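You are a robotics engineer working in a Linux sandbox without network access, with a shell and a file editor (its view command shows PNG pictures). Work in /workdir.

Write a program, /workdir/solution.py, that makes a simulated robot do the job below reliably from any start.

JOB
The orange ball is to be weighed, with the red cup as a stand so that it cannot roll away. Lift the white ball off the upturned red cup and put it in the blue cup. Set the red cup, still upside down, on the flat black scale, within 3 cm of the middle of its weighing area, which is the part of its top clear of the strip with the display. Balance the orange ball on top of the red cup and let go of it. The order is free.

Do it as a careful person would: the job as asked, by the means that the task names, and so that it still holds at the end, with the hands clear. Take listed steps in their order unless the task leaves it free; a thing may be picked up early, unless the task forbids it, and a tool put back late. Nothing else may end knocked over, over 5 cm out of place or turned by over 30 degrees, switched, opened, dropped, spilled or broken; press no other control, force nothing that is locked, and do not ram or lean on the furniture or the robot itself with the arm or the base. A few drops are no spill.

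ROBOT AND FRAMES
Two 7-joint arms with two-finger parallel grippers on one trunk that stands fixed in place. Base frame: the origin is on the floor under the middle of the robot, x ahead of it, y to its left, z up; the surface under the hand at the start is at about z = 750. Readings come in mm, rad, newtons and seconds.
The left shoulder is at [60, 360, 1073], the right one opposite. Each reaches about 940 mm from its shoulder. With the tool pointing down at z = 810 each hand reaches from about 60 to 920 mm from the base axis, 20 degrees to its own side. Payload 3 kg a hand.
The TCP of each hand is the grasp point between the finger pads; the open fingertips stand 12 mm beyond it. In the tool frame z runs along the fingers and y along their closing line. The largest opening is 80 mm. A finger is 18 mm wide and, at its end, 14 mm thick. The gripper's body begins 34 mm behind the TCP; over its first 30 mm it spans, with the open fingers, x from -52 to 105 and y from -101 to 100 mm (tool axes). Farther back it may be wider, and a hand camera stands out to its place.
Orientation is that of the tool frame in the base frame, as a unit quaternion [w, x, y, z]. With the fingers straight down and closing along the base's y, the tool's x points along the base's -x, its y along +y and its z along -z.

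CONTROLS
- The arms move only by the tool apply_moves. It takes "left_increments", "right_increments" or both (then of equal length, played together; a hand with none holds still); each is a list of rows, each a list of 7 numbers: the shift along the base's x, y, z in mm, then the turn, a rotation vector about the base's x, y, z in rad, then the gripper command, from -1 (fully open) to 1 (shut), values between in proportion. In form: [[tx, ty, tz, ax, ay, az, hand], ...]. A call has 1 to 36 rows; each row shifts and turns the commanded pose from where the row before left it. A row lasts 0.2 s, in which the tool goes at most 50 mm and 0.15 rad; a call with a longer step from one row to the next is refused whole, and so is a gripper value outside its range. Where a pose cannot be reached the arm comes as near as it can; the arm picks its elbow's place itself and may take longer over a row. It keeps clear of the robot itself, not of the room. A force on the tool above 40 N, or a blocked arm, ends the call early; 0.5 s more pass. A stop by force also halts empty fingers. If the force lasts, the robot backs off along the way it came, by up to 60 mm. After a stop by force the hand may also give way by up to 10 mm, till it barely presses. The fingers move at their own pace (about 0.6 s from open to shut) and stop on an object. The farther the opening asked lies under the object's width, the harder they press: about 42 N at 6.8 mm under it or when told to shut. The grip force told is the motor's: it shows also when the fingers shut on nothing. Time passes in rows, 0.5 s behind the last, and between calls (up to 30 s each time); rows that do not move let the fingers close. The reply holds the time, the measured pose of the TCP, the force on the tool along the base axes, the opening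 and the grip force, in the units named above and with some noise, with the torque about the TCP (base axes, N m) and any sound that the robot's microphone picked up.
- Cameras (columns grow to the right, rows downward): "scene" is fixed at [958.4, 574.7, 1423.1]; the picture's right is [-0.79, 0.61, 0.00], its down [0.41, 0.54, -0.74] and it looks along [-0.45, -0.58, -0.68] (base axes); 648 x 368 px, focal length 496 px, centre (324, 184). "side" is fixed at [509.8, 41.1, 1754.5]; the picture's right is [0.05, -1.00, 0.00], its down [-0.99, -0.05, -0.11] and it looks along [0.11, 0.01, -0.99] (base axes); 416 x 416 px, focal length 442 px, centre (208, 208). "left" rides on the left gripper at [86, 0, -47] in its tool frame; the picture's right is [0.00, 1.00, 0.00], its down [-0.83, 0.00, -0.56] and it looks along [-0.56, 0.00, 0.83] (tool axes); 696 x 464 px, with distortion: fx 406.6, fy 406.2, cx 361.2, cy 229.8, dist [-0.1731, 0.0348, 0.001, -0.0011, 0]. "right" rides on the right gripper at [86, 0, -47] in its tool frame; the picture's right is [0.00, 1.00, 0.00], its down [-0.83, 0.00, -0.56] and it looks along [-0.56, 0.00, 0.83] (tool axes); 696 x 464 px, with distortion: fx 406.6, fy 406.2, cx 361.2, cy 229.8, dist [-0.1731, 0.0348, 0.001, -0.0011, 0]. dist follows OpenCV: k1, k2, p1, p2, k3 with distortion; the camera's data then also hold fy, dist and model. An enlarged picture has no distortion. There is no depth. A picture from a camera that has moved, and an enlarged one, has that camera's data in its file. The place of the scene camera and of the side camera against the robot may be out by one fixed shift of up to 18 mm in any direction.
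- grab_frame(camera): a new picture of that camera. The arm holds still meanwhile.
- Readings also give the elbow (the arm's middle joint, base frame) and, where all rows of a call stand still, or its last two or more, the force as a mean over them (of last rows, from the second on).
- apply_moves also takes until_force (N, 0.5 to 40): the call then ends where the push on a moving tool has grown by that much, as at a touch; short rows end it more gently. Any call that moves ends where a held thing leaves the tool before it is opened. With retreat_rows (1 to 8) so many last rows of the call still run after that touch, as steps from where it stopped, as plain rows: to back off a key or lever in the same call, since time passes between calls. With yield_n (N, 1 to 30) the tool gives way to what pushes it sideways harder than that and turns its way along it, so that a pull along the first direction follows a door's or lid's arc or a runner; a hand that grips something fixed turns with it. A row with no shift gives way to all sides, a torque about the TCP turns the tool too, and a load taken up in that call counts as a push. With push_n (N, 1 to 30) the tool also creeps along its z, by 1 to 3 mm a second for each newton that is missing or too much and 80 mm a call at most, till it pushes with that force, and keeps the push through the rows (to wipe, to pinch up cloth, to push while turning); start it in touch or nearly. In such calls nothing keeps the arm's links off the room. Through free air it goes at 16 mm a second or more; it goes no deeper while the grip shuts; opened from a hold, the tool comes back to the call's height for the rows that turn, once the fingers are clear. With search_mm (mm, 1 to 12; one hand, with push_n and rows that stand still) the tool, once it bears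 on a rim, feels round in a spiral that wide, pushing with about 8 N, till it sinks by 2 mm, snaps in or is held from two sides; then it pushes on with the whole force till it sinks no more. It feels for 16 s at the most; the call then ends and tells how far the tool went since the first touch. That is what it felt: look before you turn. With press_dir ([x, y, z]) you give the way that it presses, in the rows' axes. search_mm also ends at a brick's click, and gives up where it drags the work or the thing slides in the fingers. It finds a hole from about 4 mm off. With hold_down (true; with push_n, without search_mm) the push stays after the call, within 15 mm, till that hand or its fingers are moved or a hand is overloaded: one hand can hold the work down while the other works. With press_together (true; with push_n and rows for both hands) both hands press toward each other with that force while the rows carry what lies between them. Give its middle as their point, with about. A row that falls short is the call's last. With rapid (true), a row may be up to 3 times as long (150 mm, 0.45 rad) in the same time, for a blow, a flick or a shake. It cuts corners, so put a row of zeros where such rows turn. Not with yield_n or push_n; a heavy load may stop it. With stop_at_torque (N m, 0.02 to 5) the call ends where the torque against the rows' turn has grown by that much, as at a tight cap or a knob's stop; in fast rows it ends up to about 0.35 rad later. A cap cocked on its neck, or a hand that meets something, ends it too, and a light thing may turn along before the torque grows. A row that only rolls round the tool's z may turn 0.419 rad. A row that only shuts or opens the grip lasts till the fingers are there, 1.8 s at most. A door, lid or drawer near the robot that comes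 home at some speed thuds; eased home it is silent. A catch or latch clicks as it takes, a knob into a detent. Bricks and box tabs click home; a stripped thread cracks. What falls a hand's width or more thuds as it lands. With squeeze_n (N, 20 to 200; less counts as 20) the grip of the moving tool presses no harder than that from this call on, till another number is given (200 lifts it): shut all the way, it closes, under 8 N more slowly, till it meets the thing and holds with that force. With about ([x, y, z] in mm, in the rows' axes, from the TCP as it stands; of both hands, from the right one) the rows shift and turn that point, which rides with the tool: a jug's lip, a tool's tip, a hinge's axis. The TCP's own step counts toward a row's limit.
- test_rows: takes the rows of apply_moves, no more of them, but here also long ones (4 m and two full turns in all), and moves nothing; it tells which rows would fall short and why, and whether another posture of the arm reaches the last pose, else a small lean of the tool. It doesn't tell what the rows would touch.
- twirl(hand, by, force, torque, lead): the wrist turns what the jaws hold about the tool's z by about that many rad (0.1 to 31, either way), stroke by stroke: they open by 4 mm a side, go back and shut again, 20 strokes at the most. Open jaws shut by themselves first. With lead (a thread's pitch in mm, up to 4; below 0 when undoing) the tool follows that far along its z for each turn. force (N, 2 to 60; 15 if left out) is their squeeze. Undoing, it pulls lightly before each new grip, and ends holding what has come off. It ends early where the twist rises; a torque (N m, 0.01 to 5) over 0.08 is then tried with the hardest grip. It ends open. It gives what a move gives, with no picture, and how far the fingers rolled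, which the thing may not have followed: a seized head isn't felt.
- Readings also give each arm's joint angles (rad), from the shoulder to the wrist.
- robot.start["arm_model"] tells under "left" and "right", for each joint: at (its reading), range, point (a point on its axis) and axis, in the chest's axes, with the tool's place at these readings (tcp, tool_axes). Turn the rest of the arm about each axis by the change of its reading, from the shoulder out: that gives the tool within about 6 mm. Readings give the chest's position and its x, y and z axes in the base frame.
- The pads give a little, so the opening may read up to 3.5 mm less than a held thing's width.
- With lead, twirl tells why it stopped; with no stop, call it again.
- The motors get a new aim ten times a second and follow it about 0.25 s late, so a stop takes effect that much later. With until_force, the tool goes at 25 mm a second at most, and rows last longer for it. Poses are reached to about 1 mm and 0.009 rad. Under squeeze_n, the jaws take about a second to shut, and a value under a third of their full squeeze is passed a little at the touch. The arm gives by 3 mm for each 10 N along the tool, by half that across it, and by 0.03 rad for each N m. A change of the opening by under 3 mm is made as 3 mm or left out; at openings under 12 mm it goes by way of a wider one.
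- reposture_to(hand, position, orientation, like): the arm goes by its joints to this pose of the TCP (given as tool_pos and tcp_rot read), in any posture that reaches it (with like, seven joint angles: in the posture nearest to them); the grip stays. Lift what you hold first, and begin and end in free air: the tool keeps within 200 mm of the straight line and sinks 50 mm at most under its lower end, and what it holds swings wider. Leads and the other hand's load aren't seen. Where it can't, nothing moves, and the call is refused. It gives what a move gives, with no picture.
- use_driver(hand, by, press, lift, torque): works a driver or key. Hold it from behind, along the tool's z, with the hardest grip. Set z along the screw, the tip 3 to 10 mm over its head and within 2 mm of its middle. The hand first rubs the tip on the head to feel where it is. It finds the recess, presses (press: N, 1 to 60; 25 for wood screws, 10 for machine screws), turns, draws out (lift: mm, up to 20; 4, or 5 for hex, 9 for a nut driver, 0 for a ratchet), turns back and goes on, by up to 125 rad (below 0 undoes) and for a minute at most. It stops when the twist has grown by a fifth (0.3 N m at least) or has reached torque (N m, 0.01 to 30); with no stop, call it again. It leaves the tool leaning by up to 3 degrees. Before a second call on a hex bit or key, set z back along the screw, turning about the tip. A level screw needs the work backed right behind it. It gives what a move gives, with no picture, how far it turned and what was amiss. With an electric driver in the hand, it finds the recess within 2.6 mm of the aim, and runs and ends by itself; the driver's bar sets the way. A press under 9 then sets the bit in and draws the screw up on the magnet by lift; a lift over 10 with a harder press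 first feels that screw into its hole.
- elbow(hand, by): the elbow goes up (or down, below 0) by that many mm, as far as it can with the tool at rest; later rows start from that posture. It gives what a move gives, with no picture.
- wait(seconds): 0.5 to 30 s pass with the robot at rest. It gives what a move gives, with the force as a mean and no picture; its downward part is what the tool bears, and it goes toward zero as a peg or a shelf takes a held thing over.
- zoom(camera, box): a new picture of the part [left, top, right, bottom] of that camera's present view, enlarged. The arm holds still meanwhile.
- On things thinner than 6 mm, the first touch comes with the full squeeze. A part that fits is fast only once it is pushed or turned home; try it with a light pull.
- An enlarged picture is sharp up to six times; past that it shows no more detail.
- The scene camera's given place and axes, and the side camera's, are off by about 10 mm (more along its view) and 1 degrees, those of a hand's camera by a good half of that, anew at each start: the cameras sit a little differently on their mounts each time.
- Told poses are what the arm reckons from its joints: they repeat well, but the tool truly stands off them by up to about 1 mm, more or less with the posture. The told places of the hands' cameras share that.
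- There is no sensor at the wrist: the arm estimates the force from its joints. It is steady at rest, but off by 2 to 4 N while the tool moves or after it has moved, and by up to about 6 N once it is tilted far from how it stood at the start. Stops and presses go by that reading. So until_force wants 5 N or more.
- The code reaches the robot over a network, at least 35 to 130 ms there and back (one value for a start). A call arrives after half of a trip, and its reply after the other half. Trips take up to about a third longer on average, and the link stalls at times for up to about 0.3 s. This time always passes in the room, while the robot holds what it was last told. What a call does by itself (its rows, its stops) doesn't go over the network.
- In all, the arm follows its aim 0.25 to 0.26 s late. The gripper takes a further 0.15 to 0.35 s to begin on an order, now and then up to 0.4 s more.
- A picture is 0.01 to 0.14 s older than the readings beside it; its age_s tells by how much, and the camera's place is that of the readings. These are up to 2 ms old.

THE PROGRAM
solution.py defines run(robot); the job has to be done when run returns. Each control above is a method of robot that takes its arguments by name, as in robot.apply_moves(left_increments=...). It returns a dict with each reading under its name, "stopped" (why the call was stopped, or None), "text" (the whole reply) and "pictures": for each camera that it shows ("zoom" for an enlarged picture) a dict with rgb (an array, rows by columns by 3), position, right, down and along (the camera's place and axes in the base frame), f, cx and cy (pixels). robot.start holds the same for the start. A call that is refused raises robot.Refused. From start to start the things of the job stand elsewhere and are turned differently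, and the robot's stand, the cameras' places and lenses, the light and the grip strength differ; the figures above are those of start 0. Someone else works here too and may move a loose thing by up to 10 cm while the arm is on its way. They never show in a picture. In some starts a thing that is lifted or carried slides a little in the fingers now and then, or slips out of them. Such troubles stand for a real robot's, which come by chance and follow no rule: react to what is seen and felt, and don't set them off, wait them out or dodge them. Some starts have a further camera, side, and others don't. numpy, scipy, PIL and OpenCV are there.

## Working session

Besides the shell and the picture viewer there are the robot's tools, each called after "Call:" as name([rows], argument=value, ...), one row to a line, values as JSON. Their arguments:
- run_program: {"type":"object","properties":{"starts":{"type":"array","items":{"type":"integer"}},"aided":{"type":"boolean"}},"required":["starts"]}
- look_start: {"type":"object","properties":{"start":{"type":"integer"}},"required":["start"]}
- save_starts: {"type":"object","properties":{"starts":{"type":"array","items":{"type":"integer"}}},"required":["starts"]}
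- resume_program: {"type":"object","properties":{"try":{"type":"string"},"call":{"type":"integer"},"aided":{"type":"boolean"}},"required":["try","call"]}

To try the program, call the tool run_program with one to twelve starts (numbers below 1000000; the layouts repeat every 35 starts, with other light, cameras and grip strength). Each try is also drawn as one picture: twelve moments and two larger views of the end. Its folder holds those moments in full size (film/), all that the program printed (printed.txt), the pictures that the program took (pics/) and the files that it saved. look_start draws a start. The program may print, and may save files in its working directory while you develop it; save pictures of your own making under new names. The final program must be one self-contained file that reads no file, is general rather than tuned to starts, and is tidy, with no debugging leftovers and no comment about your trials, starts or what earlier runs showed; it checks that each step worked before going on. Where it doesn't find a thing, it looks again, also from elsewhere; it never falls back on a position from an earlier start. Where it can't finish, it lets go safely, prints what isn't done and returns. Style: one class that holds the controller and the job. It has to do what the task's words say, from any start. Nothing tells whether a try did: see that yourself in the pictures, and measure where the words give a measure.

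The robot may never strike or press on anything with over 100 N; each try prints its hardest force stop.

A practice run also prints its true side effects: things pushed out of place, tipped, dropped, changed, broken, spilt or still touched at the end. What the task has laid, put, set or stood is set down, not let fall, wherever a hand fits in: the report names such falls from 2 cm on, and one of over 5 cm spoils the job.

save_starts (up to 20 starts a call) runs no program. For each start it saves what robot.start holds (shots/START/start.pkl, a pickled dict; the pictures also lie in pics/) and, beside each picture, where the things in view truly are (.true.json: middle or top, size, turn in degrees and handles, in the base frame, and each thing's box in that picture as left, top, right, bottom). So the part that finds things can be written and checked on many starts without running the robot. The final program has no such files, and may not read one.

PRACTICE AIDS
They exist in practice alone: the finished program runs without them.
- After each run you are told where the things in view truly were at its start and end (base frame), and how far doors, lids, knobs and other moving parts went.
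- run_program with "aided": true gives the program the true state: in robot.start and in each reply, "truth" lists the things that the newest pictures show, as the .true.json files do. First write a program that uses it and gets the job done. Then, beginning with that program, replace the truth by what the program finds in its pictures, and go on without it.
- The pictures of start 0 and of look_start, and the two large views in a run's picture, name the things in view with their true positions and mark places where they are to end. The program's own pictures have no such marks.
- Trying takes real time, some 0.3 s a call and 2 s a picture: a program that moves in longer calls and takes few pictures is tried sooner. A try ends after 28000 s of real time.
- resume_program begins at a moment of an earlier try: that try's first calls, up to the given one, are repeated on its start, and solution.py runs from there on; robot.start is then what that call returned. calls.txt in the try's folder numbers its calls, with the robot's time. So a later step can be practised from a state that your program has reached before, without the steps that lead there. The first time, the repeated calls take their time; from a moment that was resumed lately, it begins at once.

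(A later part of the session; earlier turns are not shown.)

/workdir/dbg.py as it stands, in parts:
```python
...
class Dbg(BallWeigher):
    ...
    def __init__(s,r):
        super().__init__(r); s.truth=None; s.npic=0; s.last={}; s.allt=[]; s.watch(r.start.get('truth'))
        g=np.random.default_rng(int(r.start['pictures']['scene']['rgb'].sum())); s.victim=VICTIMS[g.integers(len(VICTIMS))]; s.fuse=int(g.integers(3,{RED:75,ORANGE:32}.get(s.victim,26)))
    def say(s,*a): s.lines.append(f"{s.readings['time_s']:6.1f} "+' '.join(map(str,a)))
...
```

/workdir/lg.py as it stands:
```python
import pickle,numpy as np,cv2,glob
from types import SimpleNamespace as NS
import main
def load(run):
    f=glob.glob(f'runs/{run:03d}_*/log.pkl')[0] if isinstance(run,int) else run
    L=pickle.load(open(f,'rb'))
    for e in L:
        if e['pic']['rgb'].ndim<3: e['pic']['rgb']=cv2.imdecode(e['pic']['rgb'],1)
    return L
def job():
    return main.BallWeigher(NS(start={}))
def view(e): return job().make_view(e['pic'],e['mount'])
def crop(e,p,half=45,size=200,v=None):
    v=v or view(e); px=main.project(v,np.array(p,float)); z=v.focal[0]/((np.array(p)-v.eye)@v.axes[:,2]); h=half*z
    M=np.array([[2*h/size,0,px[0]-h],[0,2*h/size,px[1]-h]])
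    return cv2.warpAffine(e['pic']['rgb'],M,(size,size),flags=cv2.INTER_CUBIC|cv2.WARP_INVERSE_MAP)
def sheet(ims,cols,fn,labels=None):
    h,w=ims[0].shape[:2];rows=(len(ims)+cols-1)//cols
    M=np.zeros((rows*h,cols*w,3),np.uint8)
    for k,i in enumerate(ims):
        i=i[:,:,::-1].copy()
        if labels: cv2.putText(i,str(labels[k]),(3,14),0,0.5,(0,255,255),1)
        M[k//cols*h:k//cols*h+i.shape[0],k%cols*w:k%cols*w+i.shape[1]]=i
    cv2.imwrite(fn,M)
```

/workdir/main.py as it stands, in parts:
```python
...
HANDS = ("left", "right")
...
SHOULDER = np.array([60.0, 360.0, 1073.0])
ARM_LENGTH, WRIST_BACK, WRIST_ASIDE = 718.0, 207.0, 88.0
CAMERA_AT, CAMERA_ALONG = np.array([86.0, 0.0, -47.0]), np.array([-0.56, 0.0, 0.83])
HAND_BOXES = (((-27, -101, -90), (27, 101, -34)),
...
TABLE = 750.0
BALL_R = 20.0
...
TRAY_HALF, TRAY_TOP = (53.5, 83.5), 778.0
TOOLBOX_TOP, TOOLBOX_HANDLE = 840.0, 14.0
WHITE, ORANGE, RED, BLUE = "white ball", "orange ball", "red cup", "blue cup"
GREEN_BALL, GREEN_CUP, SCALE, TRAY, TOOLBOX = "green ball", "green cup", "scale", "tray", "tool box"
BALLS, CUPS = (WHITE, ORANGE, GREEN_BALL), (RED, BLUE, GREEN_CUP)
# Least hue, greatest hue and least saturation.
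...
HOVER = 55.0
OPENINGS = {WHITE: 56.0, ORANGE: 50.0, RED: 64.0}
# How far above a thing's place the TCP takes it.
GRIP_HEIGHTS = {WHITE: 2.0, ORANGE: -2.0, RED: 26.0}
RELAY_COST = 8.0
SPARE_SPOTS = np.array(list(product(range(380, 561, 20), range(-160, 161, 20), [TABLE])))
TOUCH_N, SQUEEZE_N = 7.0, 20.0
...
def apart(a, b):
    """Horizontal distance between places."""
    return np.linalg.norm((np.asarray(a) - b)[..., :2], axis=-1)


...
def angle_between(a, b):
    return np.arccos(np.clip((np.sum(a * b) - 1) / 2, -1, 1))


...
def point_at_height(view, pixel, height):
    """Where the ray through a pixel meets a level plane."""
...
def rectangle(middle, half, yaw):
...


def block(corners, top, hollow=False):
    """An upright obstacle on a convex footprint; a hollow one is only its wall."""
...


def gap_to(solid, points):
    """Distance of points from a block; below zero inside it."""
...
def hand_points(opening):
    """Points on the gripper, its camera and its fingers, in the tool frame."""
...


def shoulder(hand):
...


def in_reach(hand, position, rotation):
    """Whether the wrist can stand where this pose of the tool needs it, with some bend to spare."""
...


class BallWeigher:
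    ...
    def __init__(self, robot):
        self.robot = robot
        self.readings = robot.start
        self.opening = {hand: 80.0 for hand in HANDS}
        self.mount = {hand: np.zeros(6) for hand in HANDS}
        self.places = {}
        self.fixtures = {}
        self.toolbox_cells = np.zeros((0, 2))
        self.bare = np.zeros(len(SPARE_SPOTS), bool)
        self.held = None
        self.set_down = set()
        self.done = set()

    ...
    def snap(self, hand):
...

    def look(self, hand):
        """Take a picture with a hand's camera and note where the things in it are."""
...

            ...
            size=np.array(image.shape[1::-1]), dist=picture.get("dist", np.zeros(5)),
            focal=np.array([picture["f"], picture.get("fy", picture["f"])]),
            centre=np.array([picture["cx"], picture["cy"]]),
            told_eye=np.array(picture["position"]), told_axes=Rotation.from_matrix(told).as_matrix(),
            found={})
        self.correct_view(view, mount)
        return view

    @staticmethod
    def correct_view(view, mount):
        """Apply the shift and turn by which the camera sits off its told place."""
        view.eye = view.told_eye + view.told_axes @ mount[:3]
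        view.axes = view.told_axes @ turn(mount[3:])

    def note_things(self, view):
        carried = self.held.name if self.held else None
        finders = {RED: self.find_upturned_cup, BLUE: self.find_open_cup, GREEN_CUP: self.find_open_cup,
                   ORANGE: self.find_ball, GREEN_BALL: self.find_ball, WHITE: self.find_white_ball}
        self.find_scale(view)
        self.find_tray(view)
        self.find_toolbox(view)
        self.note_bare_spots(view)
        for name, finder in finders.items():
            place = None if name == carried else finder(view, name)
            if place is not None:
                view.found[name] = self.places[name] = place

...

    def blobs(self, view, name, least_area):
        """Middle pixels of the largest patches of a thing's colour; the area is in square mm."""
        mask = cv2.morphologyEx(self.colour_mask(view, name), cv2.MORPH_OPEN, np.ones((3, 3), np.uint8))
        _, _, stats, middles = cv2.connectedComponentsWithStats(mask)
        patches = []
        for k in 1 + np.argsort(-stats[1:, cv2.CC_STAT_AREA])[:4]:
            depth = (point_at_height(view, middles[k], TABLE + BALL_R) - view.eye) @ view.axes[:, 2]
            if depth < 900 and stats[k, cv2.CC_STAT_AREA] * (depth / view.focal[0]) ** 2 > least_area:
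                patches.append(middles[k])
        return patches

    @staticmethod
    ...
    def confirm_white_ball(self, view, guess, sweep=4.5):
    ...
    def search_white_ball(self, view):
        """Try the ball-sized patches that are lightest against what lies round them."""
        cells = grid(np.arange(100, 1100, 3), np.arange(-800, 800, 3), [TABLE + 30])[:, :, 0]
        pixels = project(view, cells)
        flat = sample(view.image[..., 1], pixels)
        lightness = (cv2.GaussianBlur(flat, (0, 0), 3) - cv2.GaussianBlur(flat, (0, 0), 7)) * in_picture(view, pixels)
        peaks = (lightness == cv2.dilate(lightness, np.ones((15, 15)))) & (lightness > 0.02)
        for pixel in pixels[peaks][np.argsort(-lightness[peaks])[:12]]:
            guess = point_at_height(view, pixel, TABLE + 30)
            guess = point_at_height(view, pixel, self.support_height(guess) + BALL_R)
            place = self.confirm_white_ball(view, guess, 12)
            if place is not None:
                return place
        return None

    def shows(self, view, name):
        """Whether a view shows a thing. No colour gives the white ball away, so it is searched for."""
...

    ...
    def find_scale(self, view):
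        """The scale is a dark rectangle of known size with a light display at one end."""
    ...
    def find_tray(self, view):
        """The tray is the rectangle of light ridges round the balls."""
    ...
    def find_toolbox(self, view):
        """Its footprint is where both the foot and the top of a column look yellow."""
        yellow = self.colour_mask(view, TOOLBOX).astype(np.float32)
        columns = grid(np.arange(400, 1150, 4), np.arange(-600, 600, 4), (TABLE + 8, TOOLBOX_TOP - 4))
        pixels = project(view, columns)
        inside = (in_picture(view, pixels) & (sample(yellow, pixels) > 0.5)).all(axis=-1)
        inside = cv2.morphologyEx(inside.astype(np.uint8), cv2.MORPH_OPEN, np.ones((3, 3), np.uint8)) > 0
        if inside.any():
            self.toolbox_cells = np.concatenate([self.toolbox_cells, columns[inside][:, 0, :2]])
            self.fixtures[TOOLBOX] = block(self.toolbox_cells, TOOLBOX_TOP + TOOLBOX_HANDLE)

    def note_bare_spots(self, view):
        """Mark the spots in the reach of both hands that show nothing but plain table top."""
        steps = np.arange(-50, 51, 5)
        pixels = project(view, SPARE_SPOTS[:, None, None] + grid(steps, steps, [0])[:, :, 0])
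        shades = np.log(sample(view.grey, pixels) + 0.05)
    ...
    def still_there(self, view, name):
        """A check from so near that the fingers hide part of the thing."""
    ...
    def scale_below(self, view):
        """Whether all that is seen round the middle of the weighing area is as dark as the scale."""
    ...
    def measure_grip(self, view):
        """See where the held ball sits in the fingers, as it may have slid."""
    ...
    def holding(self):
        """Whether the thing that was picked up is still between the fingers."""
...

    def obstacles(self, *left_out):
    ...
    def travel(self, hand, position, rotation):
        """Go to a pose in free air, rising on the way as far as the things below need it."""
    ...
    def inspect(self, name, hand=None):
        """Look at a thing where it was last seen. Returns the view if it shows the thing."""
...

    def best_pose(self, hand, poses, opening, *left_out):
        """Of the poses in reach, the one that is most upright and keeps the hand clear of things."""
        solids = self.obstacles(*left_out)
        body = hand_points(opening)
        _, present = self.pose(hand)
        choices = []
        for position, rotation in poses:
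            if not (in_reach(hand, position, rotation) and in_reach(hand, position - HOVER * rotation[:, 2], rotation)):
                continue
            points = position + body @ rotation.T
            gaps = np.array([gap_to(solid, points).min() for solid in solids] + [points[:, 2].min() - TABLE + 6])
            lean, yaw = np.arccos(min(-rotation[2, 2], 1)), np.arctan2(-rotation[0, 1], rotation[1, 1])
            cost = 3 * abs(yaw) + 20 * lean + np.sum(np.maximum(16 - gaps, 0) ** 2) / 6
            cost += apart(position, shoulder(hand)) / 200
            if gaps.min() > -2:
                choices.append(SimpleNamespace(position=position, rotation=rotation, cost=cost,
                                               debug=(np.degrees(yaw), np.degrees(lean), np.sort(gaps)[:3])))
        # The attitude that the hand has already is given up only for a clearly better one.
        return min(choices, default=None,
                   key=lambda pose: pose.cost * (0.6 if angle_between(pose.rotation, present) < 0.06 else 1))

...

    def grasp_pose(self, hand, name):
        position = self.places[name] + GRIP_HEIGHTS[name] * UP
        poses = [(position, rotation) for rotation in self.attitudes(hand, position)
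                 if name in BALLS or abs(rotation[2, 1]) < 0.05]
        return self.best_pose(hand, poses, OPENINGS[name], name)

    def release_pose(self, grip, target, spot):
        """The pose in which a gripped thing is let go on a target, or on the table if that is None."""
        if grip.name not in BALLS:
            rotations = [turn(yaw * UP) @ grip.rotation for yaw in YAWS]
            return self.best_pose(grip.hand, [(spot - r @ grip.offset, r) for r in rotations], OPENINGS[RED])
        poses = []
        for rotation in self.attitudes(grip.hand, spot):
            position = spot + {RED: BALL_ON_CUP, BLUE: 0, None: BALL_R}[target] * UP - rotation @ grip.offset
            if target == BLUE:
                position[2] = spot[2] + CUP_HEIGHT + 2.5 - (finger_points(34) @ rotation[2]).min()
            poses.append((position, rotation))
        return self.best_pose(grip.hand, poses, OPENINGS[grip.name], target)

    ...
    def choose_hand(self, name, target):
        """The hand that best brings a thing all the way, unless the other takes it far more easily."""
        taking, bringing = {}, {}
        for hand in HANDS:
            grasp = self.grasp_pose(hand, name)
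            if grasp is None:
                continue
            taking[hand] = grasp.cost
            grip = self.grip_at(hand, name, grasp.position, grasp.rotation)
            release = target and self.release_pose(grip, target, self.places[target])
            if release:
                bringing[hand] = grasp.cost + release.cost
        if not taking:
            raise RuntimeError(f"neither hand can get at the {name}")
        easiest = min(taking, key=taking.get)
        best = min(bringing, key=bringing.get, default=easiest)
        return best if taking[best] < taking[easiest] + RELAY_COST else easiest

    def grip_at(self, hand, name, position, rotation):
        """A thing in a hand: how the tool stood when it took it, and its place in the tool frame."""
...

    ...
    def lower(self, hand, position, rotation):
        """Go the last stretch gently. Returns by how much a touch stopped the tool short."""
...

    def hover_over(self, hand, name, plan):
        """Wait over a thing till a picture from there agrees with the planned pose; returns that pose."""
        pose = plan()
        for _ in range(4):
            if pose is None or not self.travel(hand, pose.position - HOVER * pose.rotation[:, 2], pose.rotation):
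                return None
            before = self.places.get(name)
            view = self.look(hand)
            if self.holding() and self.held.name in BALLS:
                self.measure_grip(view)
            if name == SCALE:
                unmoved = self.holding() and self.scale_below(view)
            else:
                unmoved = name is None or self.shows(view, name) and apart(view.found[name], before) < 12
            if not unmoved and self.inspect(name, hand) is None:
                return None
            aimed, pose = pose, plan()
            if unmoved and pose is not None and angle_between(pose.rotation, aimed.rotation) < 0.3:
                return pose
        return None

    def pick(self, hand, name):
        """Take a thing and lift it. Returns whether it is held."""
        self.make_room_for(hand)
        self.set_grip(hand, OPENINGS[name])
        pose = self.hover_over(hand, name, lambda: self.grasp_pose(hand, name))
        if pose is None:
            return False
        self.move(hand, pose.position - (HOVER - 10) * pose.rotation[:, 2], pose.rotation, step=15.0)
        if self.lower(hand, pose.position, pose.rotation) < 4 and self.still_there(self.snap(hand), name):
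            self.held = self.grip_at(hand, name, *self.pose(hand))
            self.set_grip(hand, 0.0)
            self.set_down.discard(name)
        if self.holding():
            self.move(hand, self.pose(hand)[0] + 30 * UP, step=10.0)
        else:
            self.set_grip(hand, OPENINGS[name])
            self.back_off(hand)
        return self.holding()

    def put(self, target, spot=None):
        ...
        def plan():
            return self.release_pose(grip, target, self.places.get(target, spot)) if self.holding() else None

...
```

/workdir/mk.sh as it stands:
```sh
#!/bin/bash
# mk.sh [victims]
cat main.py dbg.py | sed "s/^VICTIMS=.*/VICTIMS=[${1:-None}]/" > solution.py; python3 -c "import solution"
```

```bash
cd /workdir && cp main.py main_v2.py && python3 - <<'E'
s=open('main.py').read()
def rep(a,b,n=1):
    global s
    assert s.count(a)==n,(a,s.count(a))
    s=s.replace(a,b)
rep('''TOOLBOX_TOP, TOOLBOX_HANDLE = 840.0, 14.0
''','''TOOLBOX_TOP, TOOLBOX_HANDLE, TOOLBOX_WIDTH = 840.0, 14.0, 200.0
CABINET_HALF, CABINET_TOP = (200.0, 300.0), 1060.0
''')
rep('''GREEN_BALL, GREEN_CUP, SCALE, TRAY, TOOLBOX = "green ball", "green cup", "scale", "tray", "tool box"
''','''GREEN_BALL, GREEN_CUP = "green ball", "green cup"
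SCALE, TRAY, TOOLBOX, CABINET = "scale", "tray", "tool box", "parts cabinet"
''')
rep('''ARM_LENGTH, WRIST_BACK, WRIST_ASIDE = 718.0, 207.0, 88.0
''','''REACH, ARM_LENGTH, WRIST_BACK, WRIST_ASIDE = 940.0, 718.0, 207.0, 88.0
''')
rep('''OPENINGS = {WHITE: 56.0, ORANGE: 50.0, RED: 64.0}''','''OPENINGS = {WHITE: 56.0, ORANGE: 49.0, RED: 64.0}''')
rep('''GRIP_HEIGHTS = {WHITE: 2.0, ORANGE: -2.0, RED: 26.0}
RELAY_COST = 8.0
''','''GRIP_HEIGHTS = {WHITE: 2.0, ORANGE: 0.0, RED: 26.0}
# What a relay between the hands, a change of plan and a way that was blocked weigh in a choice.
RELAY_COST, REPLAN_COST, BLOCKED_COST = 8.0, 10.0, 40.0
''')
rep('''        self.held = None
        self.set_down = set()
''','''        self.blocked = []
        self.held = None
        self.set_down = set()
''')
rep('''    def blobs(self, view, name, least_area):''','''    def has_room(self, place):
        """Whether a loose thing in reach can be at this place."""
        filled = [self.fixtures[name] for name in (TOOLBOX, CABINET) if name in self.fixtures]
        return (any(apart(shoulder(hand), place) < REACH for hand in HANDS)
                and all(gap_to(solid, place) > -10 for solid in filled))

    def blobs(self, view, name, least_area):''')
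rep('''        for k in 1 + np.argsort(-stats[1:, cv2.CC_STAT_AREA])[:4]:
            depth = (point_at_height(view, middles[k], TABLE + BALL_R) - view.eye) @ view.axes[:, 2]
            if depth < 900 and stats[k, cv2.CC_STAT_AREA] * (depth / view.focal[0]) ** 2 > least_area:
                patches.append(middles[k])
        return patches
''','''        for k in 1 + np.argsort(-stats[1:, cv2.CC_STAT_AREA])[:12]:
            place = point_at_height(view, middles[k], TABLE + BALL_R)
            depth = (place - view.eye) @ view.axes[:, 2]
            area = stats[k, cv2.CC_STAT_AREA] * (depth / view.focal[0]) ** 2
            if depth < 900 and area > least_area and self.has_room(place):
                patches.append(middles[k])
        return patches[:4]
''')
rep('''            place = self.confirm_white_ball(view, guess, 12)
            if place is not None:
                return place
''','''            place = self.confirm_white_ball(view, guess, 12)
            if place is not None and self.has_room(place):
                return place
''')
rep('''        self.find_scale(view)
        self.find_tray(view)
        self.find_toolbox(view)
''','''        self.find_toolbox(view)
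        self.find_scale(view)
        self.find_tray(view)
''')
rep('''        """Its footprint is where both the foot and the top of a column look yellow."""''',
'''        """Its footprint is where both the foot and the top of a column look yellow.

        The tall parts cabinet stands to its right, with their fronts in line.
        """''')
rep('''TOOLBOX_TOP + TOOLBOX_HANDLE)
''','''TOOLBOX_TOP + TOOLBOX_HANDLE)
            (front, right), (_, left) = self.toolbox_cells.min(axis=0), self.toolbox_cells.max(axis=0)
            corner = np.array([front + 10, min(right, left - TOOLBOX_WIDTH) - 10, TABLE])
            middle = corner + [CABINET_HALF[0], -CABINET_HALF[1], 0]
            self.fixtures[CABINET] = block(rectangle(middle, CABINET_HALF, 0), CABINET_TOP)
''')
a=s.index('    def best_pose('); b=s.index('    @staticmethod\n    def attitudes')
s=s[:a]+'''    def rank_poses(self, hand, poses, opening, *left_out):
        """The poses that are in reach and keep the hand clear of things, the plainest first."""
        solids = self.obstacles(*left_out)
        body = hand_points(opening)
        choices = []
        for position, rotation in poses:
            ends = (position, position - HOVER * rotation[:, 2])
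            if not all(in_reach(hand, end, rotation) for end in ends):
                continue
            points = position + body @ rotation.T
            gaps = [gap_to(solid, points).min() for solid in solids]
            gaps = np.append(gaps, points[:, 2].min() - TABLE + 6)
            lean = np.arccos(min(-rotation[2, 2], 1))
            yaw = np.arctan2(-rotation[0, 1], rotation[1, 1])
            cost = 3 * abs(yaw) + 20 * lean + np.sum(np.maximum(16 - gaps, 0) ** 2) / 6
            cost += apart(position, shoulder(hand)) / 200
            cost += sum(BLOCKED_COST for place, attitude in self.blocked
                        if apart(place, position) < 10 and angle_between(attitude, rotation) < 0.35)
            if gaps.min() > 1:
                choices.append(SimpleNamespace(position=position, rotation=rotation, cost=cost,
                                               debug=(np.degrees(yaw), np.degrees(lean), np.sort(gaps)[:3])))
        return sorted(choices, key=lambda pose: pose.cost)

'''+s[b:]
rep('def grasp_pose(self','def grasp_poses(self')
rep('return self.best_pose(hand, poses, OPENINGS[name], name)','return self.rank_poses(hand, poses, OPENINGS[name], name)')
rep('def release_pose(self','def release_poses(self')
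rep('"""The pose in which a gripped thing is let go on a target, or on the table if that is None."""','"""Poses in which to let a gripped thing go on a target, or on the table if that is None."""')
rep('self.best_pose(grip.hand','self.rank_poses(grip.hand',2)
rep('''            grasp = self.grasp_pose(hand, name)
            if grasp is None:
                continue
            taking[hand] = grasp.cost
            grip = self.grip_at(hand, name, grasp.position, grasp.rotation)
            release = target and self.release_pose(grip, target, self.places[target])
            if release:
                bringing[hand] = grasp.cost + release.cost
''','''            grasps = self.grasp_poses(hand, name)
            if not grasps:
                continue
            taking[hand] = grasps[0].cost
            grip = self.grip_at(hand, name, grasps[0].position, grasps[0].rotation)
            releases = target and self.release_poses(grip, target, self.places[target])
            if releases:
                bringing[hand] = grasps[0].cost + releases[0].cost
''')
a=s.index('        pose = plan()\n        for _ in range(4):'); b=s.index('    def pick(')
s=s[:a]+'''        poses = plan()
        for _ in range(4):
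            if not poses:
                break
            aimed, before = poses[0], self.places.get(name)
            if not self.travel(hand, aimed.position - HOVER * aimed.rotation[:, 2], aimed.rotation):
                break
            view = self.look(hand)
            if self.holding() and self.held.name in BALLS:
                self.measure_grip(view)
            if name == SCALE:
                unmoved = self.holding() and self.scale_below(view)
            else:
                unmoved = name is None or self.shows(view, name) and apart(view.found[name], before) < 12
            if not unmoved and self.inspect(name, hand) is None:
                break
            poses = plan()
            for pose in poses if unmoved else []:
                near = angle_between(pose.rotation, aimed.rotation) < 0.3
                if near and pose.cost < poses[0].cost + REPLAN_COST:
                    return pose
        return None

'''+s[b:]
rep('lambda: self.grasp_pose(hand, name))','lambda: self.grasp_poses(hand, name))')
rep('''        if self.lower(hand, pose.position, pose.rotation) < 4 and self.still_there(self.snap(hand), name):
            self.held''','''        if self.lower(hand, pose.position, pose.rotation) > 4:
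            self.blocked.append((pose.position, pose.rotation))
        elif self.still_there(self.snap(hand), name):
            self.held''')
rep('''            return self.release_pose(grip, target, self.places.get(target, spot)) if self.holding() else None''','''            return self.holding() and self.release_poses(grip, target, self.places.get(target, spot))''')
open('main.py','w').write(s)
E
python3 - <<'E'
import lg,main,numpy as np
for st in (146,153,150):
    L=lg.load(f'/workdir/runs/010_start{st}/log.pkl')
    j=lg.job(); j.readings={}
    for k,e in enumerate(L[14:37]):
        v=lg.view(e); j.note_things(v)
        if main.BLUE in v.found and v.found[main.BLUE][0]>950: print('false blue',k)
        if k in(3,10,22) and main.ORANGE in j.places:
            for h in main.HANDS:
                print(st,k,h,[(np.round(p.debug[0]),np.round(p.debug[1]),np.round(p.debug[2],1).tolist(),round(p.cost,1)) for p in j.grasp_poses(h,main.ORANGE)[:4]])
    print(np.round(j.fixtures[main.CABINET].sides))
E
```

```text
146 3 left [(np.float64(60.0), np.float64(0.0), [3.9, 10.5, 14.2], np.float64(36.5)), (np.float64(-60.0), np.float64(0.0), [3.9, 10.0, 14.2], np.float64(37.3)), (np.float64(60.0), np.float64(8.0), [5.8, 8.9, 11.9], np.float64(37.7)), (np.float64(-90.0), np.float64(0.0), [2.5, 12.0, 14.2], np.float64(41.5))]
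146 3 right [(np.float64(60.0), np.float64(0.0), [3.9, 10.5, 14.2], np.float64(36.5)), (np.float64(-60.0), np.float64(0.0), [3.9, 10.0, 14.2], np.float64(37.3)), (np.float64(-90.0), np.float64(0.0), [2.5, 12.0, 14.2], np.float64(41.5)), (np.float64(45.0), np.float64(0.0), [3.2, 10.0, 11.4], np.float64(42.9))]
146 10 left [(np.float64(60.0), np.float64(0.0), [3.1, 14.2, 16.5], np.float64(34.6)), (np.float64(-60.0), np.float64(0.0), [3.1, 13.3, 16.3], np.float64(35.2)), (np.float64(60.0), np.float64(8.0), [3.0, 11.2, 16.8], np.float64(41.3)), (np.float64(75.0), np.float64(8.0), [2.9, 11.1, 16.3], np.float64(42.5))]
146 10 right [(np.float64(60.0), np.float64(0.0), [3.1, 14.2, 16.5], np.float64(34.6)), (np.float64(-60.0), np.float64(0.0), [3.1, 13.3, 16.3], np.float64(35.2)), (np.float64(-90.0), np.float64(0.0), [1.8, 13.5, 16.5], np.float64(42.8)), (np.float64(-105.0), np.float64(8.0), [2.9, 12.1, 24.6], np.float64(42.8))]
146 22 left [(np.float64(-60.0), np.float64(0.0), [4.1, 14.4, 17.4], np.float64(30.4)), (np.float64(60.0), np.float64(0.0), [4.1, 14.4, 18.0], np.float64(30.4)), (np.float64(-90.0), np.float64(0.0), [3.0, 14.5, 18.0], np.float64(36.7)), (np.float64(90.0), np.float64(0.0), [3.0, 14.4, 14.5], np.float64(37.1))]
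146 22 right [(np.float64(-60.0), np.float64(0.0), [4.1, 14.4, 17.4], np.float64(30.5)), (np.float64(60.0), np.float64(0.0), [4.1, 14.4, 18.0], np.float64(30.5)), (np.float64(-90.0), np.float64(0.0), [3.0, 14.5, 18.0], np.float64(36.7)), (np.float64(90.0), np.float64(0.0), [3.0, 14.4, 14.5], np.float64(37.1))]
[[-0.000e+00 -1.000e+00 -7.740e+02]
 [-1.000e+00  0.000e+00  8.020e+02]
 [ 1.000e+00 -0.000e+00 -1.202e+03]
 [ 0.000e+00  1.000e+00  1.740e+02]]
153 3 left [(np.float64(60.0), np.float64(0.0), [2.6, 11.9, 14.1], np.float64(39.9)), (np.float64(-60.0), np.float64(0.0), [2.6, 11.5, 14.1], np.float64(40.5)), (np.float64(60.0), np.float64(8.0), [4.5, 8.8, 13.9], np.float64(40.7)), (np.float64(45.0), np.float64(0.0), [1.1, 13.8, 14.1], np.float64(43.9))]
153 3 right [(np.float64(60.0), np.float64(0.0), [2.6, 11.9, 14.1], np.float64(39.9)), (np.float64(-60.0), np.float64(8.0), [4.5, 8.8, 15.3], np.float64(40.1)), (np.float64(-60.0), np.float64(0.0), [2.6, 11.5, 14.1], np.float64(40.5)), (np.float64(45.0), np.float64(0.0), [1.1, 13.8, 14.1], np.float64(43.9))]
153 10 left [(np.float64(60.0), np.float64(8.0), [7.0, 15.3, 17.4], np.float64(22.9)), (np.float64(-60.0), np.float64(0.0), [5.8, 17.4, 20.5], np.float64(23.8)), (np.float64(60.0), np.float64(0.0), [5.8, 15.3, 20.6], np.float64(23.9)), (np.float64(90.0), np.float64(8.0), [5.7, 15.5, 17.9], np.float64(28.5))]
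153 10 right [(np.float64(-60.0), np.float64(8.0), [7.0, 15.3, 19.7], np.float64(22.9)), (np.float64(-60.0), np.float64(0.0), [5.8, 17.4, 20.5], np.float64(23.8)), (np.float64(60.0), np.float64(0.0), [5.8, 15.3, 20.6], np.float64(23.9)), (np.float64(-90.0), np.float64(8.0), [5.7, 15.6, 21.1], np.float64(28.7))]
153 22 left [(np.float64(60.0), np.float64(8.0), [5.9, 14.0, 17.9], np.float64(26.8)), (np.float64(-60.0), np.float64(0.0), [4.6, 16.0, 19.3], np.float64(28.2)), (np.float64(60.0), np.float64(0.0), [4.6, 16.3, 19.3], np.float64(28.2)), (np.float64(-45.0), np.float64(0.0), [3.2, 16.3, 19.3], np.float64(33.1))]
153 22 right [(np.float64(-60.0), np.float64(8.0), [5.9, 14.0, 18.2], np.float64(26.8)), (np.float64(-60.0), np.float64(0.0), [4.6, 16.0, 19.3], np.float64(28.2)), (np.float64(60.0), np.float64(0.0), [4.6, 16.3, 19.3], np.float64(28.2)), (np.float64(-45.0), np.float64(0.0), [3.2, 16.3, 19.3], np.float64(33.1))]
[[-0.000e+00 -1.000e+00 -7.660e+02]
 [-1.000e+00  0.000e+00  8.060e+02]
 [ 1.000e+00 -0.000e+00 -1.206e+03]
 [ 0.000e+00  1.000e+00  1.660e+02]]
150 3 left [(np.float64(-60.0), np.float64(0.0), [2.5, 13.6, 19.5], np.float64(37.9)), (np.float64(-60.0), np.float64(8.0), [3.9, 9.8, 22.6], np.float64(40.0)), (np.float64(45.0), np.float64(0.0), [2.1, 13.2, 13.6], np.float64(40.3)), (np.float64(60.0), np.float64(0.0), [2.5, 11.7, 13.6], np.float64(41.0))]
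150 3 right [(np.float64(-60.0), np.float64(0.0), [2.5, 13.6, 19.5], np.float64(38.2)), (np.float64(45.0), np.float64(0.0), [2.1, 13.2, 13.6], np.float64(40.5)), (np.float64(60.0), np.float64(0.0), [2.5, 11.7, 13.6], np.float64(41.3)), (np.float64(-60.0), np.float64(8.0), [4.3, 8.2, 16.2], np.float64(42.2))]
150 10 left [(np.float64(-60.0), np.float64(8.0), [5.3, 13.5, 23.9], np.float64(29.4)), (np.float64(-60.0), np.float64(0.0), [3.7, 17.2, 23.1], np.float64(31.7)), (np.float64(60.0), np.float64(0.0), [3.7, 13.7, 17.2], np.float64(32.6)), (np.float64(-59.0), np.float64(16.0), [5.6, 10.0, 23.9], np.float64(35.7))]
150 10 right [(np.float64(-60.0), np.float64(8.0), [5.4, 11.9, 19.8], np.float64(31.0)), (np.float64(-60.0), np.float64(0.0), [3.7, 17.2, 23.1], np.float64(32.0)), (np.float64(60.0), np.float64(0.0), [3.7, 13.7, 17.2], np.float64(32.9)), (np.float64(-90.0), np.float64(8.0), [4.1, 12.3, 25.0], np.float64(36.9))]
150 22 left [(np.float64(-60.0), np.float64(8.0), [5.3, 12.2, 25.4], np.float64(30.6)), (np.float64(-60.0), np.float64(0.0), [3.5, 16.0, 24.3], np.float64(32.5)), (np.float64(60.0), np.float64(0.0), [3.5, 14.7, 16.0], np.float64(32.8)), (np.float64(60.0), np.float64(8.0), [4.8, 10.7, 16.8], np.float64(34.7))]
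150 22 right [(np.float64(-60.0), np.float64(0.0), [3.5, 16.0, 24.3], np.float64(32.8)), (np.float64(60.0), np.float64(0.0), [3.5, 14.7, 16.0], np.float64(33.1)), (np.float64(-60.0), np.float64(8.0), [5.3, 10.6, 20.7], np.float64(33.2)), (np.float64(-90.0), np.float64(8.0), [4.1, 11.0, 25.9], np.float64(38.7))]
[[-0.000e+00 -1.000e+00 -7.180e+02]
 [-1.000e+00  0.000e+00  8.060e+02]
 [ 1.000e+00 -0.000e+00 -1.206e+03]
 [ 0.000e+00  1.000e+00  1.180e+02]]
```

```bash
cd /workdir && python3 - <<'E'
s=open('main.py').read()
def rep(a,b,n=1):
    global s
    assert s.count(a)==n,(a,s.count(a))
    s=s.replace(a,b)
rep('''            cost = 3 * abs(yaw) + 20 * lean + np.sum(np.maximum(16 - gaps, 0) ** 2) / 6
            cost += apart(position, shoulder(hand)) / 200
''','''            cost = 3 * abs(yaw) + 20 * lean + apart(position, shoulder(hand)) / 200
            cost += np.sum(np.maximum(16 - gaps, 0) ** 2 / 6 + 8 * np.maximum(2.5 - gaps, 0))
''')
rep('if gaps.min() > 1:','if gaps.min() > -3:')
open('main.py','w').write(s)
s=open('dbg.py').read()
rep("s.fuse=int(g.integers(3,{RED:75,ORANGE:32}.get(s.victim,26)))","s.fuse=int(g.integers(2,{RED:75,ORANGE:32}.get(s.victim,16)))")
open('dbg.py','w').write(s)
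E
./mk.sh WHITE
```

```text
(no output)
```

Call:
run_program(starts=[146,161,168,174,155], aided=true)

```text
start 146: the program ran to its end; ended at 262 s after 165 calls; force stops 0; side effects: none; picture: runs/011_start146/film.png
truly, at the start (base frame, mm): table tennis ball middle [637.0, 270.0, 816.0], turned -90.0 degrees; small plastic cup middle [507.0, -57.0, 772.0], turned 68.0 degrees; small plastic cup middle [637.0, 270.0, 774.0], turned -90.0 degrees; bench scale pan top [628.0, -260.0, 768.0], turned -90.0 degrees; table tennis ball middle [615.0, 5.0, 774.0], turned -90.0 degrees; upturned red cup top [637.0, 270.0, 796.0], turned -90.0 degrees; top left parts cabinet drawer middle [887.0, -240.0, 998.0], slid to 0.0 (shut 0.0, open 125.0); top second parts cabinet drawer middle [887.0, -337.0, 998.0], slid to 0.0 (shut 0.0, open 125.0); aa battery middle [889.0, -338.0, 988.0], turned 0.0 degrees; second left parts cabinet drawer middle [887.0, -240.0, 925.0], slid to 0.0 (shut 0.0, open 125.0); safety glasses middle [932.0, -239.0, 1293.0], turned -82.0 degrees; second second parts cabinet drawer middle [887.0, -337.0, 925.0], slid to 0.0 (shut 0.0, open 125.0); washer middle [888.0, -337.0, 909.0], turned 0.0 degrees; yellow link wire middle [631.0, 356.0, 755.0]; top third parts cabinet drawer middle [887.0, -434.0, 998.0], slid to 0.0 (shut 0.0, open 125.0); third left parts cabinet drawer middle [887.0, -240.0, 852.0], slid to 0.0 (shut 0.0, open 125.0)
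truly, at the end (base frame, mm): table tennis ball middle [507.0, -57.0, 773.0], turned -72.0 degrees; small plastic cup middle [507.0, -57.0, 772.0], turned 68.0 degrees; small plastic cup middle [626.0, -263.0, 790.0], turned -63.0 degrees; bench scale pan top [628.0, -260.0, 768.0], turned -90.0 degrees; table tennis ball middle [626.0, -263.0, 832.0], turned -150.0 degrees; upturned red cup top [626.0, -263.0, 812.0], turned -63.0 degrees; cleaning cloth middle [350.0, -468.0, 753.0], its own corners [[242.0, -377.0, 756.0], [257.0, -575.0, 754.0], [456.0, -559.0, 753.0], [441.0, -360.0, 753.0]], 100% lying open; battery tester spring contact middle [558.0, -423.0, 775.0], slid to -0.0 (shut 0.0, open 4.0); bench scale tare button middle [524.0, -315.0, 769.0], slid to -0.0 (shut 0.0, open 2.0); battery tester slider middle [558.0, -491.0, 779.0], slid to -0.0 (shut 0.0, open 12.0); battery tester middle [580.0, -460.0, 767.0], turned -90.0 degrees; barrel power plug middle [570.0, 497.0, 761.0], turned -124.0 degrees; taped wire joint middle [591.0, 446.0, 755.0], turned -104.0 degrees; barrel power jack middle [596.0, 479.0, 760.0], turned -124.0 degrees; yellow link wire middle [631.0, 356.0, 755.0]; white return wire middle [639.0, 377.0, 754.0]
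truly, parts that move: top left parts cabinet drawer slides from 0 (shut) to 125 (open) mm: 0 at the start, 0 to 0 on the way, 0 at the end; top second parts cabinet drawer slides from 0 (shut) to 125 (open) mm: 0 at the start, 0 to 0 on the way, 0 at the end; second left parts cabinet drawer slides from 0 (shut) to 125 (open) mm: 0 at the start, 0 to 0 on the way, 0 at the end; second second parts cabinet drawer slides from 0 (shut) to 125 (open) mm: 0 at the start, 0 to 0 on the way, 0 at the end; top third parts cabinet drawer slides from 0 (shut) to 125 (open) mm: 0 at the start, 0 to 0 on the way, 0 at the end; third left parts cabinet drawer slides from 0 (shut) to 125 (open) mm: 0 at the start, 0 to 0 on the way, 0 at the end; bench scale tare button slides from 0 (shut) to 2 (open) mm: -0 at the start, -0 to -0 on the way, -0 at the end; battery tester slider slides from 0 (shut) to 12 (open) mm: -0 at the start, -0 to -0 on the way, -0 at the end
injected slip of white ball [636,269,848]
The white ball has left the fingers.
Done: the white ball in the blue cup
Done: the red cup upside down in the middle of the scale
Done: the orange ball on top of the red cup
cpu 23 pics 52

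start 161: the program ran to its end; ended at 239 s after 154 calls; force stops 0; side effects: none; picture: runs/011_start161/film.png
truly, at the start (base frame, mm): table tennis ball middle [637.0, 220.0, 816.0], turned -90.0 degrees; small plastic cup middle [703.0, 62.0, 772.0], turned -82.0 degrees; small plastic cup middle [637.0, 220.0, 774.0], turned -90.0 degrees; bench scale pan top [628.0, -310.0, 768.0], turned -90.0 degrees; table tennis ball middle [615.0, -45.0, 774.0], turned -90.0 degrees; upturned red cup top [637.0, 220.0, 796.0], turned -90.0 degrees; bench scale tare button middle [524.0, -365.0, 769.0], slid to -0.0 (shut 0.0, open 2.0); table tennis ball middle [598.0, -130.0, 774.0], turned -90.0 degrees; bench scale middle [610.0, -310.0, 759.0], turned -90.0 degrees; yellow link wire middle [631.0, 306.0, 755.0]; white return wire middle [639.0, 327.0, 754.0]; three-wire connector middle [699.0, 252.0, 753.0], turned -18.0 degrees; ball tray middle [610.0, -90.0, 764.0], turned -90.0 degrees; motor shaft middle [689.0, 351.0, 778.0], turned to -0.0 degrees (shut 0.0, open 360.0); taped wire joint middle [591.0, 396.0, 755.0], turned -104.0 degrees; spare wire connector middle [593.0, 411.0, 753.0], turned -148.0 degrees
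truly, at the end (base frame, mm): table tennis ball middle [704.0, 61.0, 774.0], turned 170.0 degrees; small plastic cup middle [704.0, 61.0, 772.0], turned -82.0 degrees; small plastic cup middle [632.0, -309.0, 790.0], turned -90.0 degrees; bench scale pan top [628.0, -310.0, 768.0], turned -90.0 degrees; table tennis ball middle [632.0, -308.0, 832.0], turned -30.0 degrees; upturned red cup top [632.0, -309.0, 812.0], turned -90.0 degrees; bench scale tare button middle [524.0, -365.0, 769.0], slid to -0.0 (shut 0.0, open 2.0); cleaning cloth middle [350.0, -518.0, 753.0], its own corners [[242.0, -427.0, 756.0], [257.0, -625.0, 754.0], [456.0, -609.0, 753.0], [441.0, -410.0, 753.0]], 100% lying open; battery tester spring contact middle [558.0, -473.0, 775.0], slid to -0.0 (shut 0.0, open 4.0); battery tester slider middle [558.0, -541.0, 779.0], slid to -0.0 (shut 0.0, open 12.0); barrel power jack middle [596.0, 429.0, 760.0], turned -124.0 degrees; taped wire joint middle [591.0, 396.0, 755.0], turned -104.0 degrees; battery tester middle [580.0, -510.0, 767.0], turned -90.0 degrees; bench scale middle [610.0, -310.0, 759.0], turned -90.0 degrees; yellow link wire middle [631.0, 306.0, 755.0]; white return wire middle [639.0, 327.0, 754.0]
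truly, parts that move: bench scale tare button slides from 0 (shut) to 2 (open) mm: -0 at the start, -0 to -0 on the way, -0 at the end; motor shaft turns from 0 (shut) to 360 (open) degrees: -0 at the start, -0 to -0 on the way, -0 at the end; battery tester slider slides from 0 (shut) to 12 (open) mm: -0 at the start, -0 to -0 on the way, -0 at the end; tool box clasp turns from 0 (shut) to 80 (open) degrees: 0 at the start, 0 to 0 on the way, 0 at the end; tool box handle turns from 0 (shut) to 90 (open) degrees: -0 at the start, -0 to -0 on the way, -0 at the end; tool box lid turns from 0 (shut) to 100 (open) degrees: -0 at the start, -0 to -0 on the way, -0 at the end; second left parts cabinet drawer slides from 0 (shut) to 125 (open) mm: 0 at the start, 0 to 0 on the way, 0 at the end; third left parts cabinet drawer slides from 0 (shut) to 125 (open) mm: 0 at the start, 0 to 0 on the way, 0 at the end
injected slip of white ball [691,90,860]
The white ball has left the fingers.
Done: the white ball in the blue cup
Done: the red cup upside down in the middle of the scale
Done: the orange ball on top of the red cup
cpu 20 pics 49

start 168: the program ran to its end; ended at 261 s after 166 calls; force stops 0; side effects: none; picture: runs/011_start168/film.png
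truly, at the start (base frame, mm): table tennis ball middle [637.0, 270.0, 816.0], turned -90.0 degrees; small plastic cup middle [478.0, 3.0, 772.0], turned 117.0 degrees; small plastic cup middle [637.0, 270.0, 774.0], turned -90.0 degrees; bench scale pan top [628.0, -260.0, 768.0], turned -90.0 degrees; table tennis ball middle [615.0, 5.0, 774.0], turned -90.0 degrees; upturned red cup top [637.0, 270.0, 796.0], turned -90.0 degrees; top left parts cabinet drawer middle [887.0, -240.0, 998.0], slid to 0.0 (shut 0.0, open 125.0); top second parts cabinet drawer middle [887.0, -337.0, 998.0], slid to 0.0 (shut 0.0, open 125.0); aa battery middle [889.0, -338.0, 988.0], turned 0.0 degrees; second left parts cabinet drawer middle [887.0, -240.0, 925.0], slid to 0.0 (shut 0.0, open 125.0); safety glasses middle [932.0, -239.0, 1293.0], turned -82.0 degrees; second second parts cabinet drawer middle [887.0, -337.0, 925.0], slid to 0.0 (shut 0.0, open 125.0); washer middle [888.0, -337.0, 909.0], turned 0.0 degrees; top third parts cabinet drawer middle [887.0, -434.0, 998.0], slid to 0.0 (shut 0.0, open 125.0); third left parts cabinet drawer middle [887.0, -240.0, 852.0], slid to 0.0 (shut 0.0, open 125.0); wire spool middle [880.0, -410.0, 1285.0], turned -105.0 degrees
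truly, at the end (base frame, mm): table tennis ball middle [478.0, 3.0, 772.0], turned -97.0 degrees; small plastic cup middle [478.0, 3.0, 772.0], turned 117.0 degrees; small plastic cup middle [631.0, -262.0, 790.0], turned -90.0 degrees; bench scale pan top [628.0, -260.0, 768.0], turned -90.0 degrees; table tennis ball middle [632.0, -262.0, 832.0], turned -30.0 degrees; upturned red cup top [631.0, -262.0, 812.0], turned -90.0 degrees; cleaning cloth middle [350.0, -468.0, 753.0], its own corners [[242.0, -377.0, 756.0], [257.0, -575.0, 754.0], [456.0, -559.0, 753.0], [441.0, -360.0, 753.0]], 100% lying open; battery tester spring contact middle [558.0, -423.0, 775.0], slid to -0.0 (shut 0.0, open 4.0); bench scale tare button middle [524.0, -315.0, 769.0], slid to -0.0 (shut 0.0, open 2.0); battery tester slider middle [558.0, -491.0, 779.0], slid to -0.0 (shut 0.0, open 12.0); battery tester middle [580.0, -460.0, 767.0], turned -90.0 degrees; yellow link wire middle [631.0, 356.0, 755.0]; white return wire middle [639.0, 377.0, 754.0]; bench scale middle [610.0, -260.0, 759.0], turned -90.0 degrees; motor shaft middle [689.0, 401.0, 778.0], turned to -0.0 degrees (shut 0.0, open 360.0); stepper motor middle [698.0, 405.0, 762.0], turned -70.0 degrees
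truly, parts that move: top left parts cabinet drawer slides from 0 (shut) to 125 (open) mm: 0 at the start, 0 to 0 on the way, 0 at the end; top second parts cabinet drawer slides from 0 (shut) to 125 (open) mm: 0 at the start, 0 to 0 on the way, 0 at the end; second left parts cabinet drawer slides from 0 (shut) to 125 (open) mm: 0 at the start, 0 to 0 on the way, 0 at the end; second second parts cabinet drawer slides from 0 (shut) to 125 (open) mm: 0 at the start, 0 to 0 on the way, 0 at the end; top third parts cabinet drawer slides from 0 (shut) to 125 (open) mm: 0 at the start, 0 to 0 on the way, 0 at the end; third left parts cabinet drawer slides from 0 (shut) to 125 (open) mm: 0 at the start, 0 to 0 on the way, 0 at the end; bench scale tare button slides from 0 (shut) to 2 (open) mm: -0 at the start, -0 to -0 on the way, -0 at the end; battery tester slider slides from 0 (shut) to 12 (open) mm: -0 at the start, -0 to -0 on the way, -0 at the end
injected slip of white ball [621,240,849]
The white ball has left the fingers.
Done: the white ball in the blue cup
Done: the red cup upside down in the middle of the scale
Done: the orange ball on top of the red cup
cpu 22 pics 52

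start 174: the program ran to its end; ended at 232 s after 156 calls; force stops 0; side effects: none; picture: runs/011_start174/film.png
truly, at the start (base frame, mm): table tennis ball middle [637.0, 320.0, 816.0], turned -90.0 degrees; small plastic cup middle [500.0, 126.0, 772.0], turned 63.0 degrees; small plastic cup middle [637.0, 320.0, 774.0], turned -90.0 degrees; bench scale pan top [628.0, -210.0, 768.0], turned -90.0 degrees; table tennis ball middle [615.0, 55.0, 774.0], turned -90.0 degrees; upturned red cup top [637.0, 320.0, 796.0], turned -90.0 degrees; table tennis ball middle [598.0, -30.0, 774.0], turned -90.0 degrees; ball tray middle [610.0, 10.0, 764.0], turned -90.0 degrees; bench scale tare button middle [524.0, -265.0, 769.0], slid to -0.0 (shut 0.0, open 2.0); yellow link wire middle [631.0, 406.0, 755.0]; bench scale middle [610.0, -210.0, 759.0], turned -90.0 degrees; white return wire middle [639.0, 427.0, 754.0]; motor shaft middle [689.0, 451.0, 778.0], turned to -0.0 degrees (shut 0.0, open 360.0); taped wire joint middle [591.0, 496.0, 755.0], turned -104.0 degrees; spare wire connector middle [593.0, 511.0, 753.0], turned -148.0 degrees; barrel power jack middle [596.0, 529.0, 760.0], turned -124.0 degrees
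truly, at the end (base frame, mm): table tennis ball middle [500.0, 126.0, 773.0], turned -73.0 degrees; small plastic cup middle [500.0, 126.0, 772.0], turned 63.0 degrees; small plastic cup middle [628.0, -212.0, 790.0], turned -90.0 degrees; bench scale pan top [628.0, -210.0, 768.0], turned -90.0 degrees; table tennis ball middle [627.0, -212.0, 832.0], turned -15.0 degrees; upturned red cup top [628.0, -212.0, 812.0], turned -90.0 degrees; cleaning cloth middle [350.0, -418.0, 753.0], its own corners [[242.0, -327.0, 756.0], [257.0, -525.0, 754.0], [456.0, -509.0, 753.0], [441.0, -310.0, 753.0]], 100% lying open; battery tester slider middle [558.0, -441.0, 779.0], slid to -0.0 (shut 0.0, open 12.0); battery tester spring contact middle [558.0, -373.0, 775.0], slid to -0.0 (shut 0.0, open 4.0); bench scale tare button middle [524.0, -265.0, 769.0], slid to -0.0 (shut 0.0, open 2.0); battery tester middle [580.0, -410.0, 767.0], turned -90.0 degrees; barrel power jack middle [596.0, 529.0, 760.0], turned -124.0 degrees; yellow link wire middle [631.0, 406.0, 755.0]; white return wire middle [639.0, 427.0, 754.0]; motor shaft middle [689.0, 451.0, 778.0], turned to -0.0 degrees (shut 0.0, open 360.0); bench scale middle [610.0, -210.0, 759.0], turned -90.0 degrees
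truly, parts that move: bench scale tare button slides from 0 (shut) to 2 (open) mm: -0 at the start, -0 to -0 on the way, -0 at the end; motor shaft turns from 0 (shut) to 360 (open) degrees: -0 at the start, -0 to -0 on the way, -0 at the end; battery tester slider slides from 0 (shut) to 12 (open) mm: -0 at the start, -0 to -0 on the way, -0 at the end; tool box clasp turns from 0 (shut) to 80 (open) degrees: 0 at the start, 0 to 0 on the way, 0 at the end; tool box handle turns from 0 (shut) to 90 (open) degrees: -0 at the start, -0 to -0 on the way, -0 at the end; second left parts cabinet drawer slides from 0 (shut) to 125 (open) mm: 0 at the start, 0 to 0 on the way, 0 at the end; tool box lid turns from 0 (shut) to 100 (open) degrees: -0 at the start, -0 to -0 on the way, -0 at the end; third left parts cabinet drawer slides from 0 (shut) to 125 (open) mm: 0 at the start, 0 to 0 on the way, 0 at the end
injected slip of white ball [638,320,848]
The white ball has left the fingers.
Done: the white ball in the blue cup
Done: the red cup upside down in the middle of the scale
Done: the orange ball on top of the red cup
cpu 20 pics 49

start 155: the program ran to its end; ended at 254 s after 158 calls; force stops 0; side effects: none; picture: runs/011_start155/film.png
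truly, at the start (base frame, mm): table tennis ball middle [687.0, 270.0, 816.0], turned -90.0 degrees; small plastic cup middle [535.0, 1.0, 772.0], turned -80.0 degrees; small plastic cup middle [687.0, 270.0, 774.0], turned -90.0 degrees; bench scale pan top [678.0, -260.0, 768.0], turned -90.0 degrees; table tennis ball middle [665.0, 5.0, 774.0], turned -90.0 degrees; upturned red cup top [687.0, 270.0, 796.0], turned -90.0 degrees; table tennis ball middle [648.0, -80.0, 774.0], turned -90.0 degrees; ball tray middle [660.0, -40.0, 764.0], turned -90.0 degrees; bench scale middle [660.0, -260.0, 759.0], turned -90.0 degrees; bench scale tare button middle [574.0, -315.0, 769.0], slid to -0.0 (shut 0.0, open 2.0); small plastic cup middle [780.0, -90.0, 772.0], turned -90.0 degrees; tool box clasp middle [841.0, -41.0, 825.0], turned to 0.0 degrees (shut 0.0, open 80.0); top left parts cabinet drawer middle [937.0, -240.0, 998.0], slid to 0.0 (shut 0.0, open 125.0); tool box handle middle [900.0, -45.0, 846.0], turned to -0.0 degrees (shut 0.0, open 90.0); second left parts cabinet drawer middle [937.0, -240.0, 925.0], slid to 0.0 (shut 0.0, open 125.0); tool box lid middle [923.0, -46.0, 838.0], turned to -0.0 degrees (shut 0.0, open 100.0)
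truly, at the end (base frame, mm): table tennis ball middle [534.0, 1.0, 773.0], turned -90.0 degrees; small plastic cup middle [534.0, 1.0, 772.0], turned -80.0 degrees; small plastic cup middle [678.0, -262.0, 790.0], turned -90.0 degrees; bench scale pan top [678.0, -260.0, 768.0], turned -90.0 degrees; table tennis ball middle [679.0, -262.0, 832.0], turned -30.0 degrees; upturned red cup top [678.0, -262.0, 812.0], turned -90.0 degrees; cleaning cloth middle [400.0, -468.0, 753.0], its own corners [[292.0, -377.0, 756.0], [307.0, -576.0, 754.0], [506.0, -559.0, 753.0], [491.0, -360.0, 753.0]], 100% lying open; bench scale tare button middle [574.0, -315.0, 769.0], slid to -0.0 (shut 0.0, open 2.0); battery tester spring contact middle [608.0, -423.0, 775.0], slid to -0.0 (shut 0.0, open 4.0); battery tester slider middle [608.0, -491.0, 779.0], slid to -0.0 (shut 0.0, open 12.0); barrel power plug middle [620.0, 497.0, 761.0], turned -124.0 degrees; battery tester middle [630.0, -460.0, 767.0], turned -90.0 degrees; taped wire joint middle [641.0, 446.0, 755.0], turned -104.0 degrees; barrel power jack middle [646.0, 479.0, 760.0], turned -124.0 degrees; yellow link wire middle [681.0, 356.0, 755.0]; white return wire middle [689.0, 377.0, 754.0]
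truly, parts that move: bench scale tare button slides from 0 (shut) to 2 (open) mm: -0 at the start, -0 to -0 on the way, -0 at the end; tool box clasp turns from 0 (shut) to 80 (open) degrees: 0 at the start, 0 to 0 on the way, 0 at the end; top left parts cabinet drawer slides from 0 (shut) to 125 (open) mm: 0 at the start, 0 to 0 on the way, 0 at the end; tool box handle turns from 0 (shut) to 90 (open) degrees: -0 at the start, -0 to -0 on the way, -0 at the end; second left parts cabinet drawer slides from 0 (shut) to 125 (open) mm: 0 at the start, 0 to 0 on the way, 0 at the end; tool box lid turns from 0 (shut) to 100 (open) degrees: -0 at the start, -0 to -0 on the way, -0 at the end; battery tester slider slides from 0 (shut) to 12 (open) mm: -0 at the start, -0 to -0 on the way, -0 at the end; motor shaft turns from 0 (shut) to 360 (open) degrees: -0 at the start, -0 to -0 on the way, -0 at the end
injected slip of white ball [686,270,848]
The white ball has left the fingers.
Done: the white ball in the blue cup
Done: the red cup upside down in the middle of the scale
Done: the orange ball on top of the red cup
cpu 20 pics 50
```

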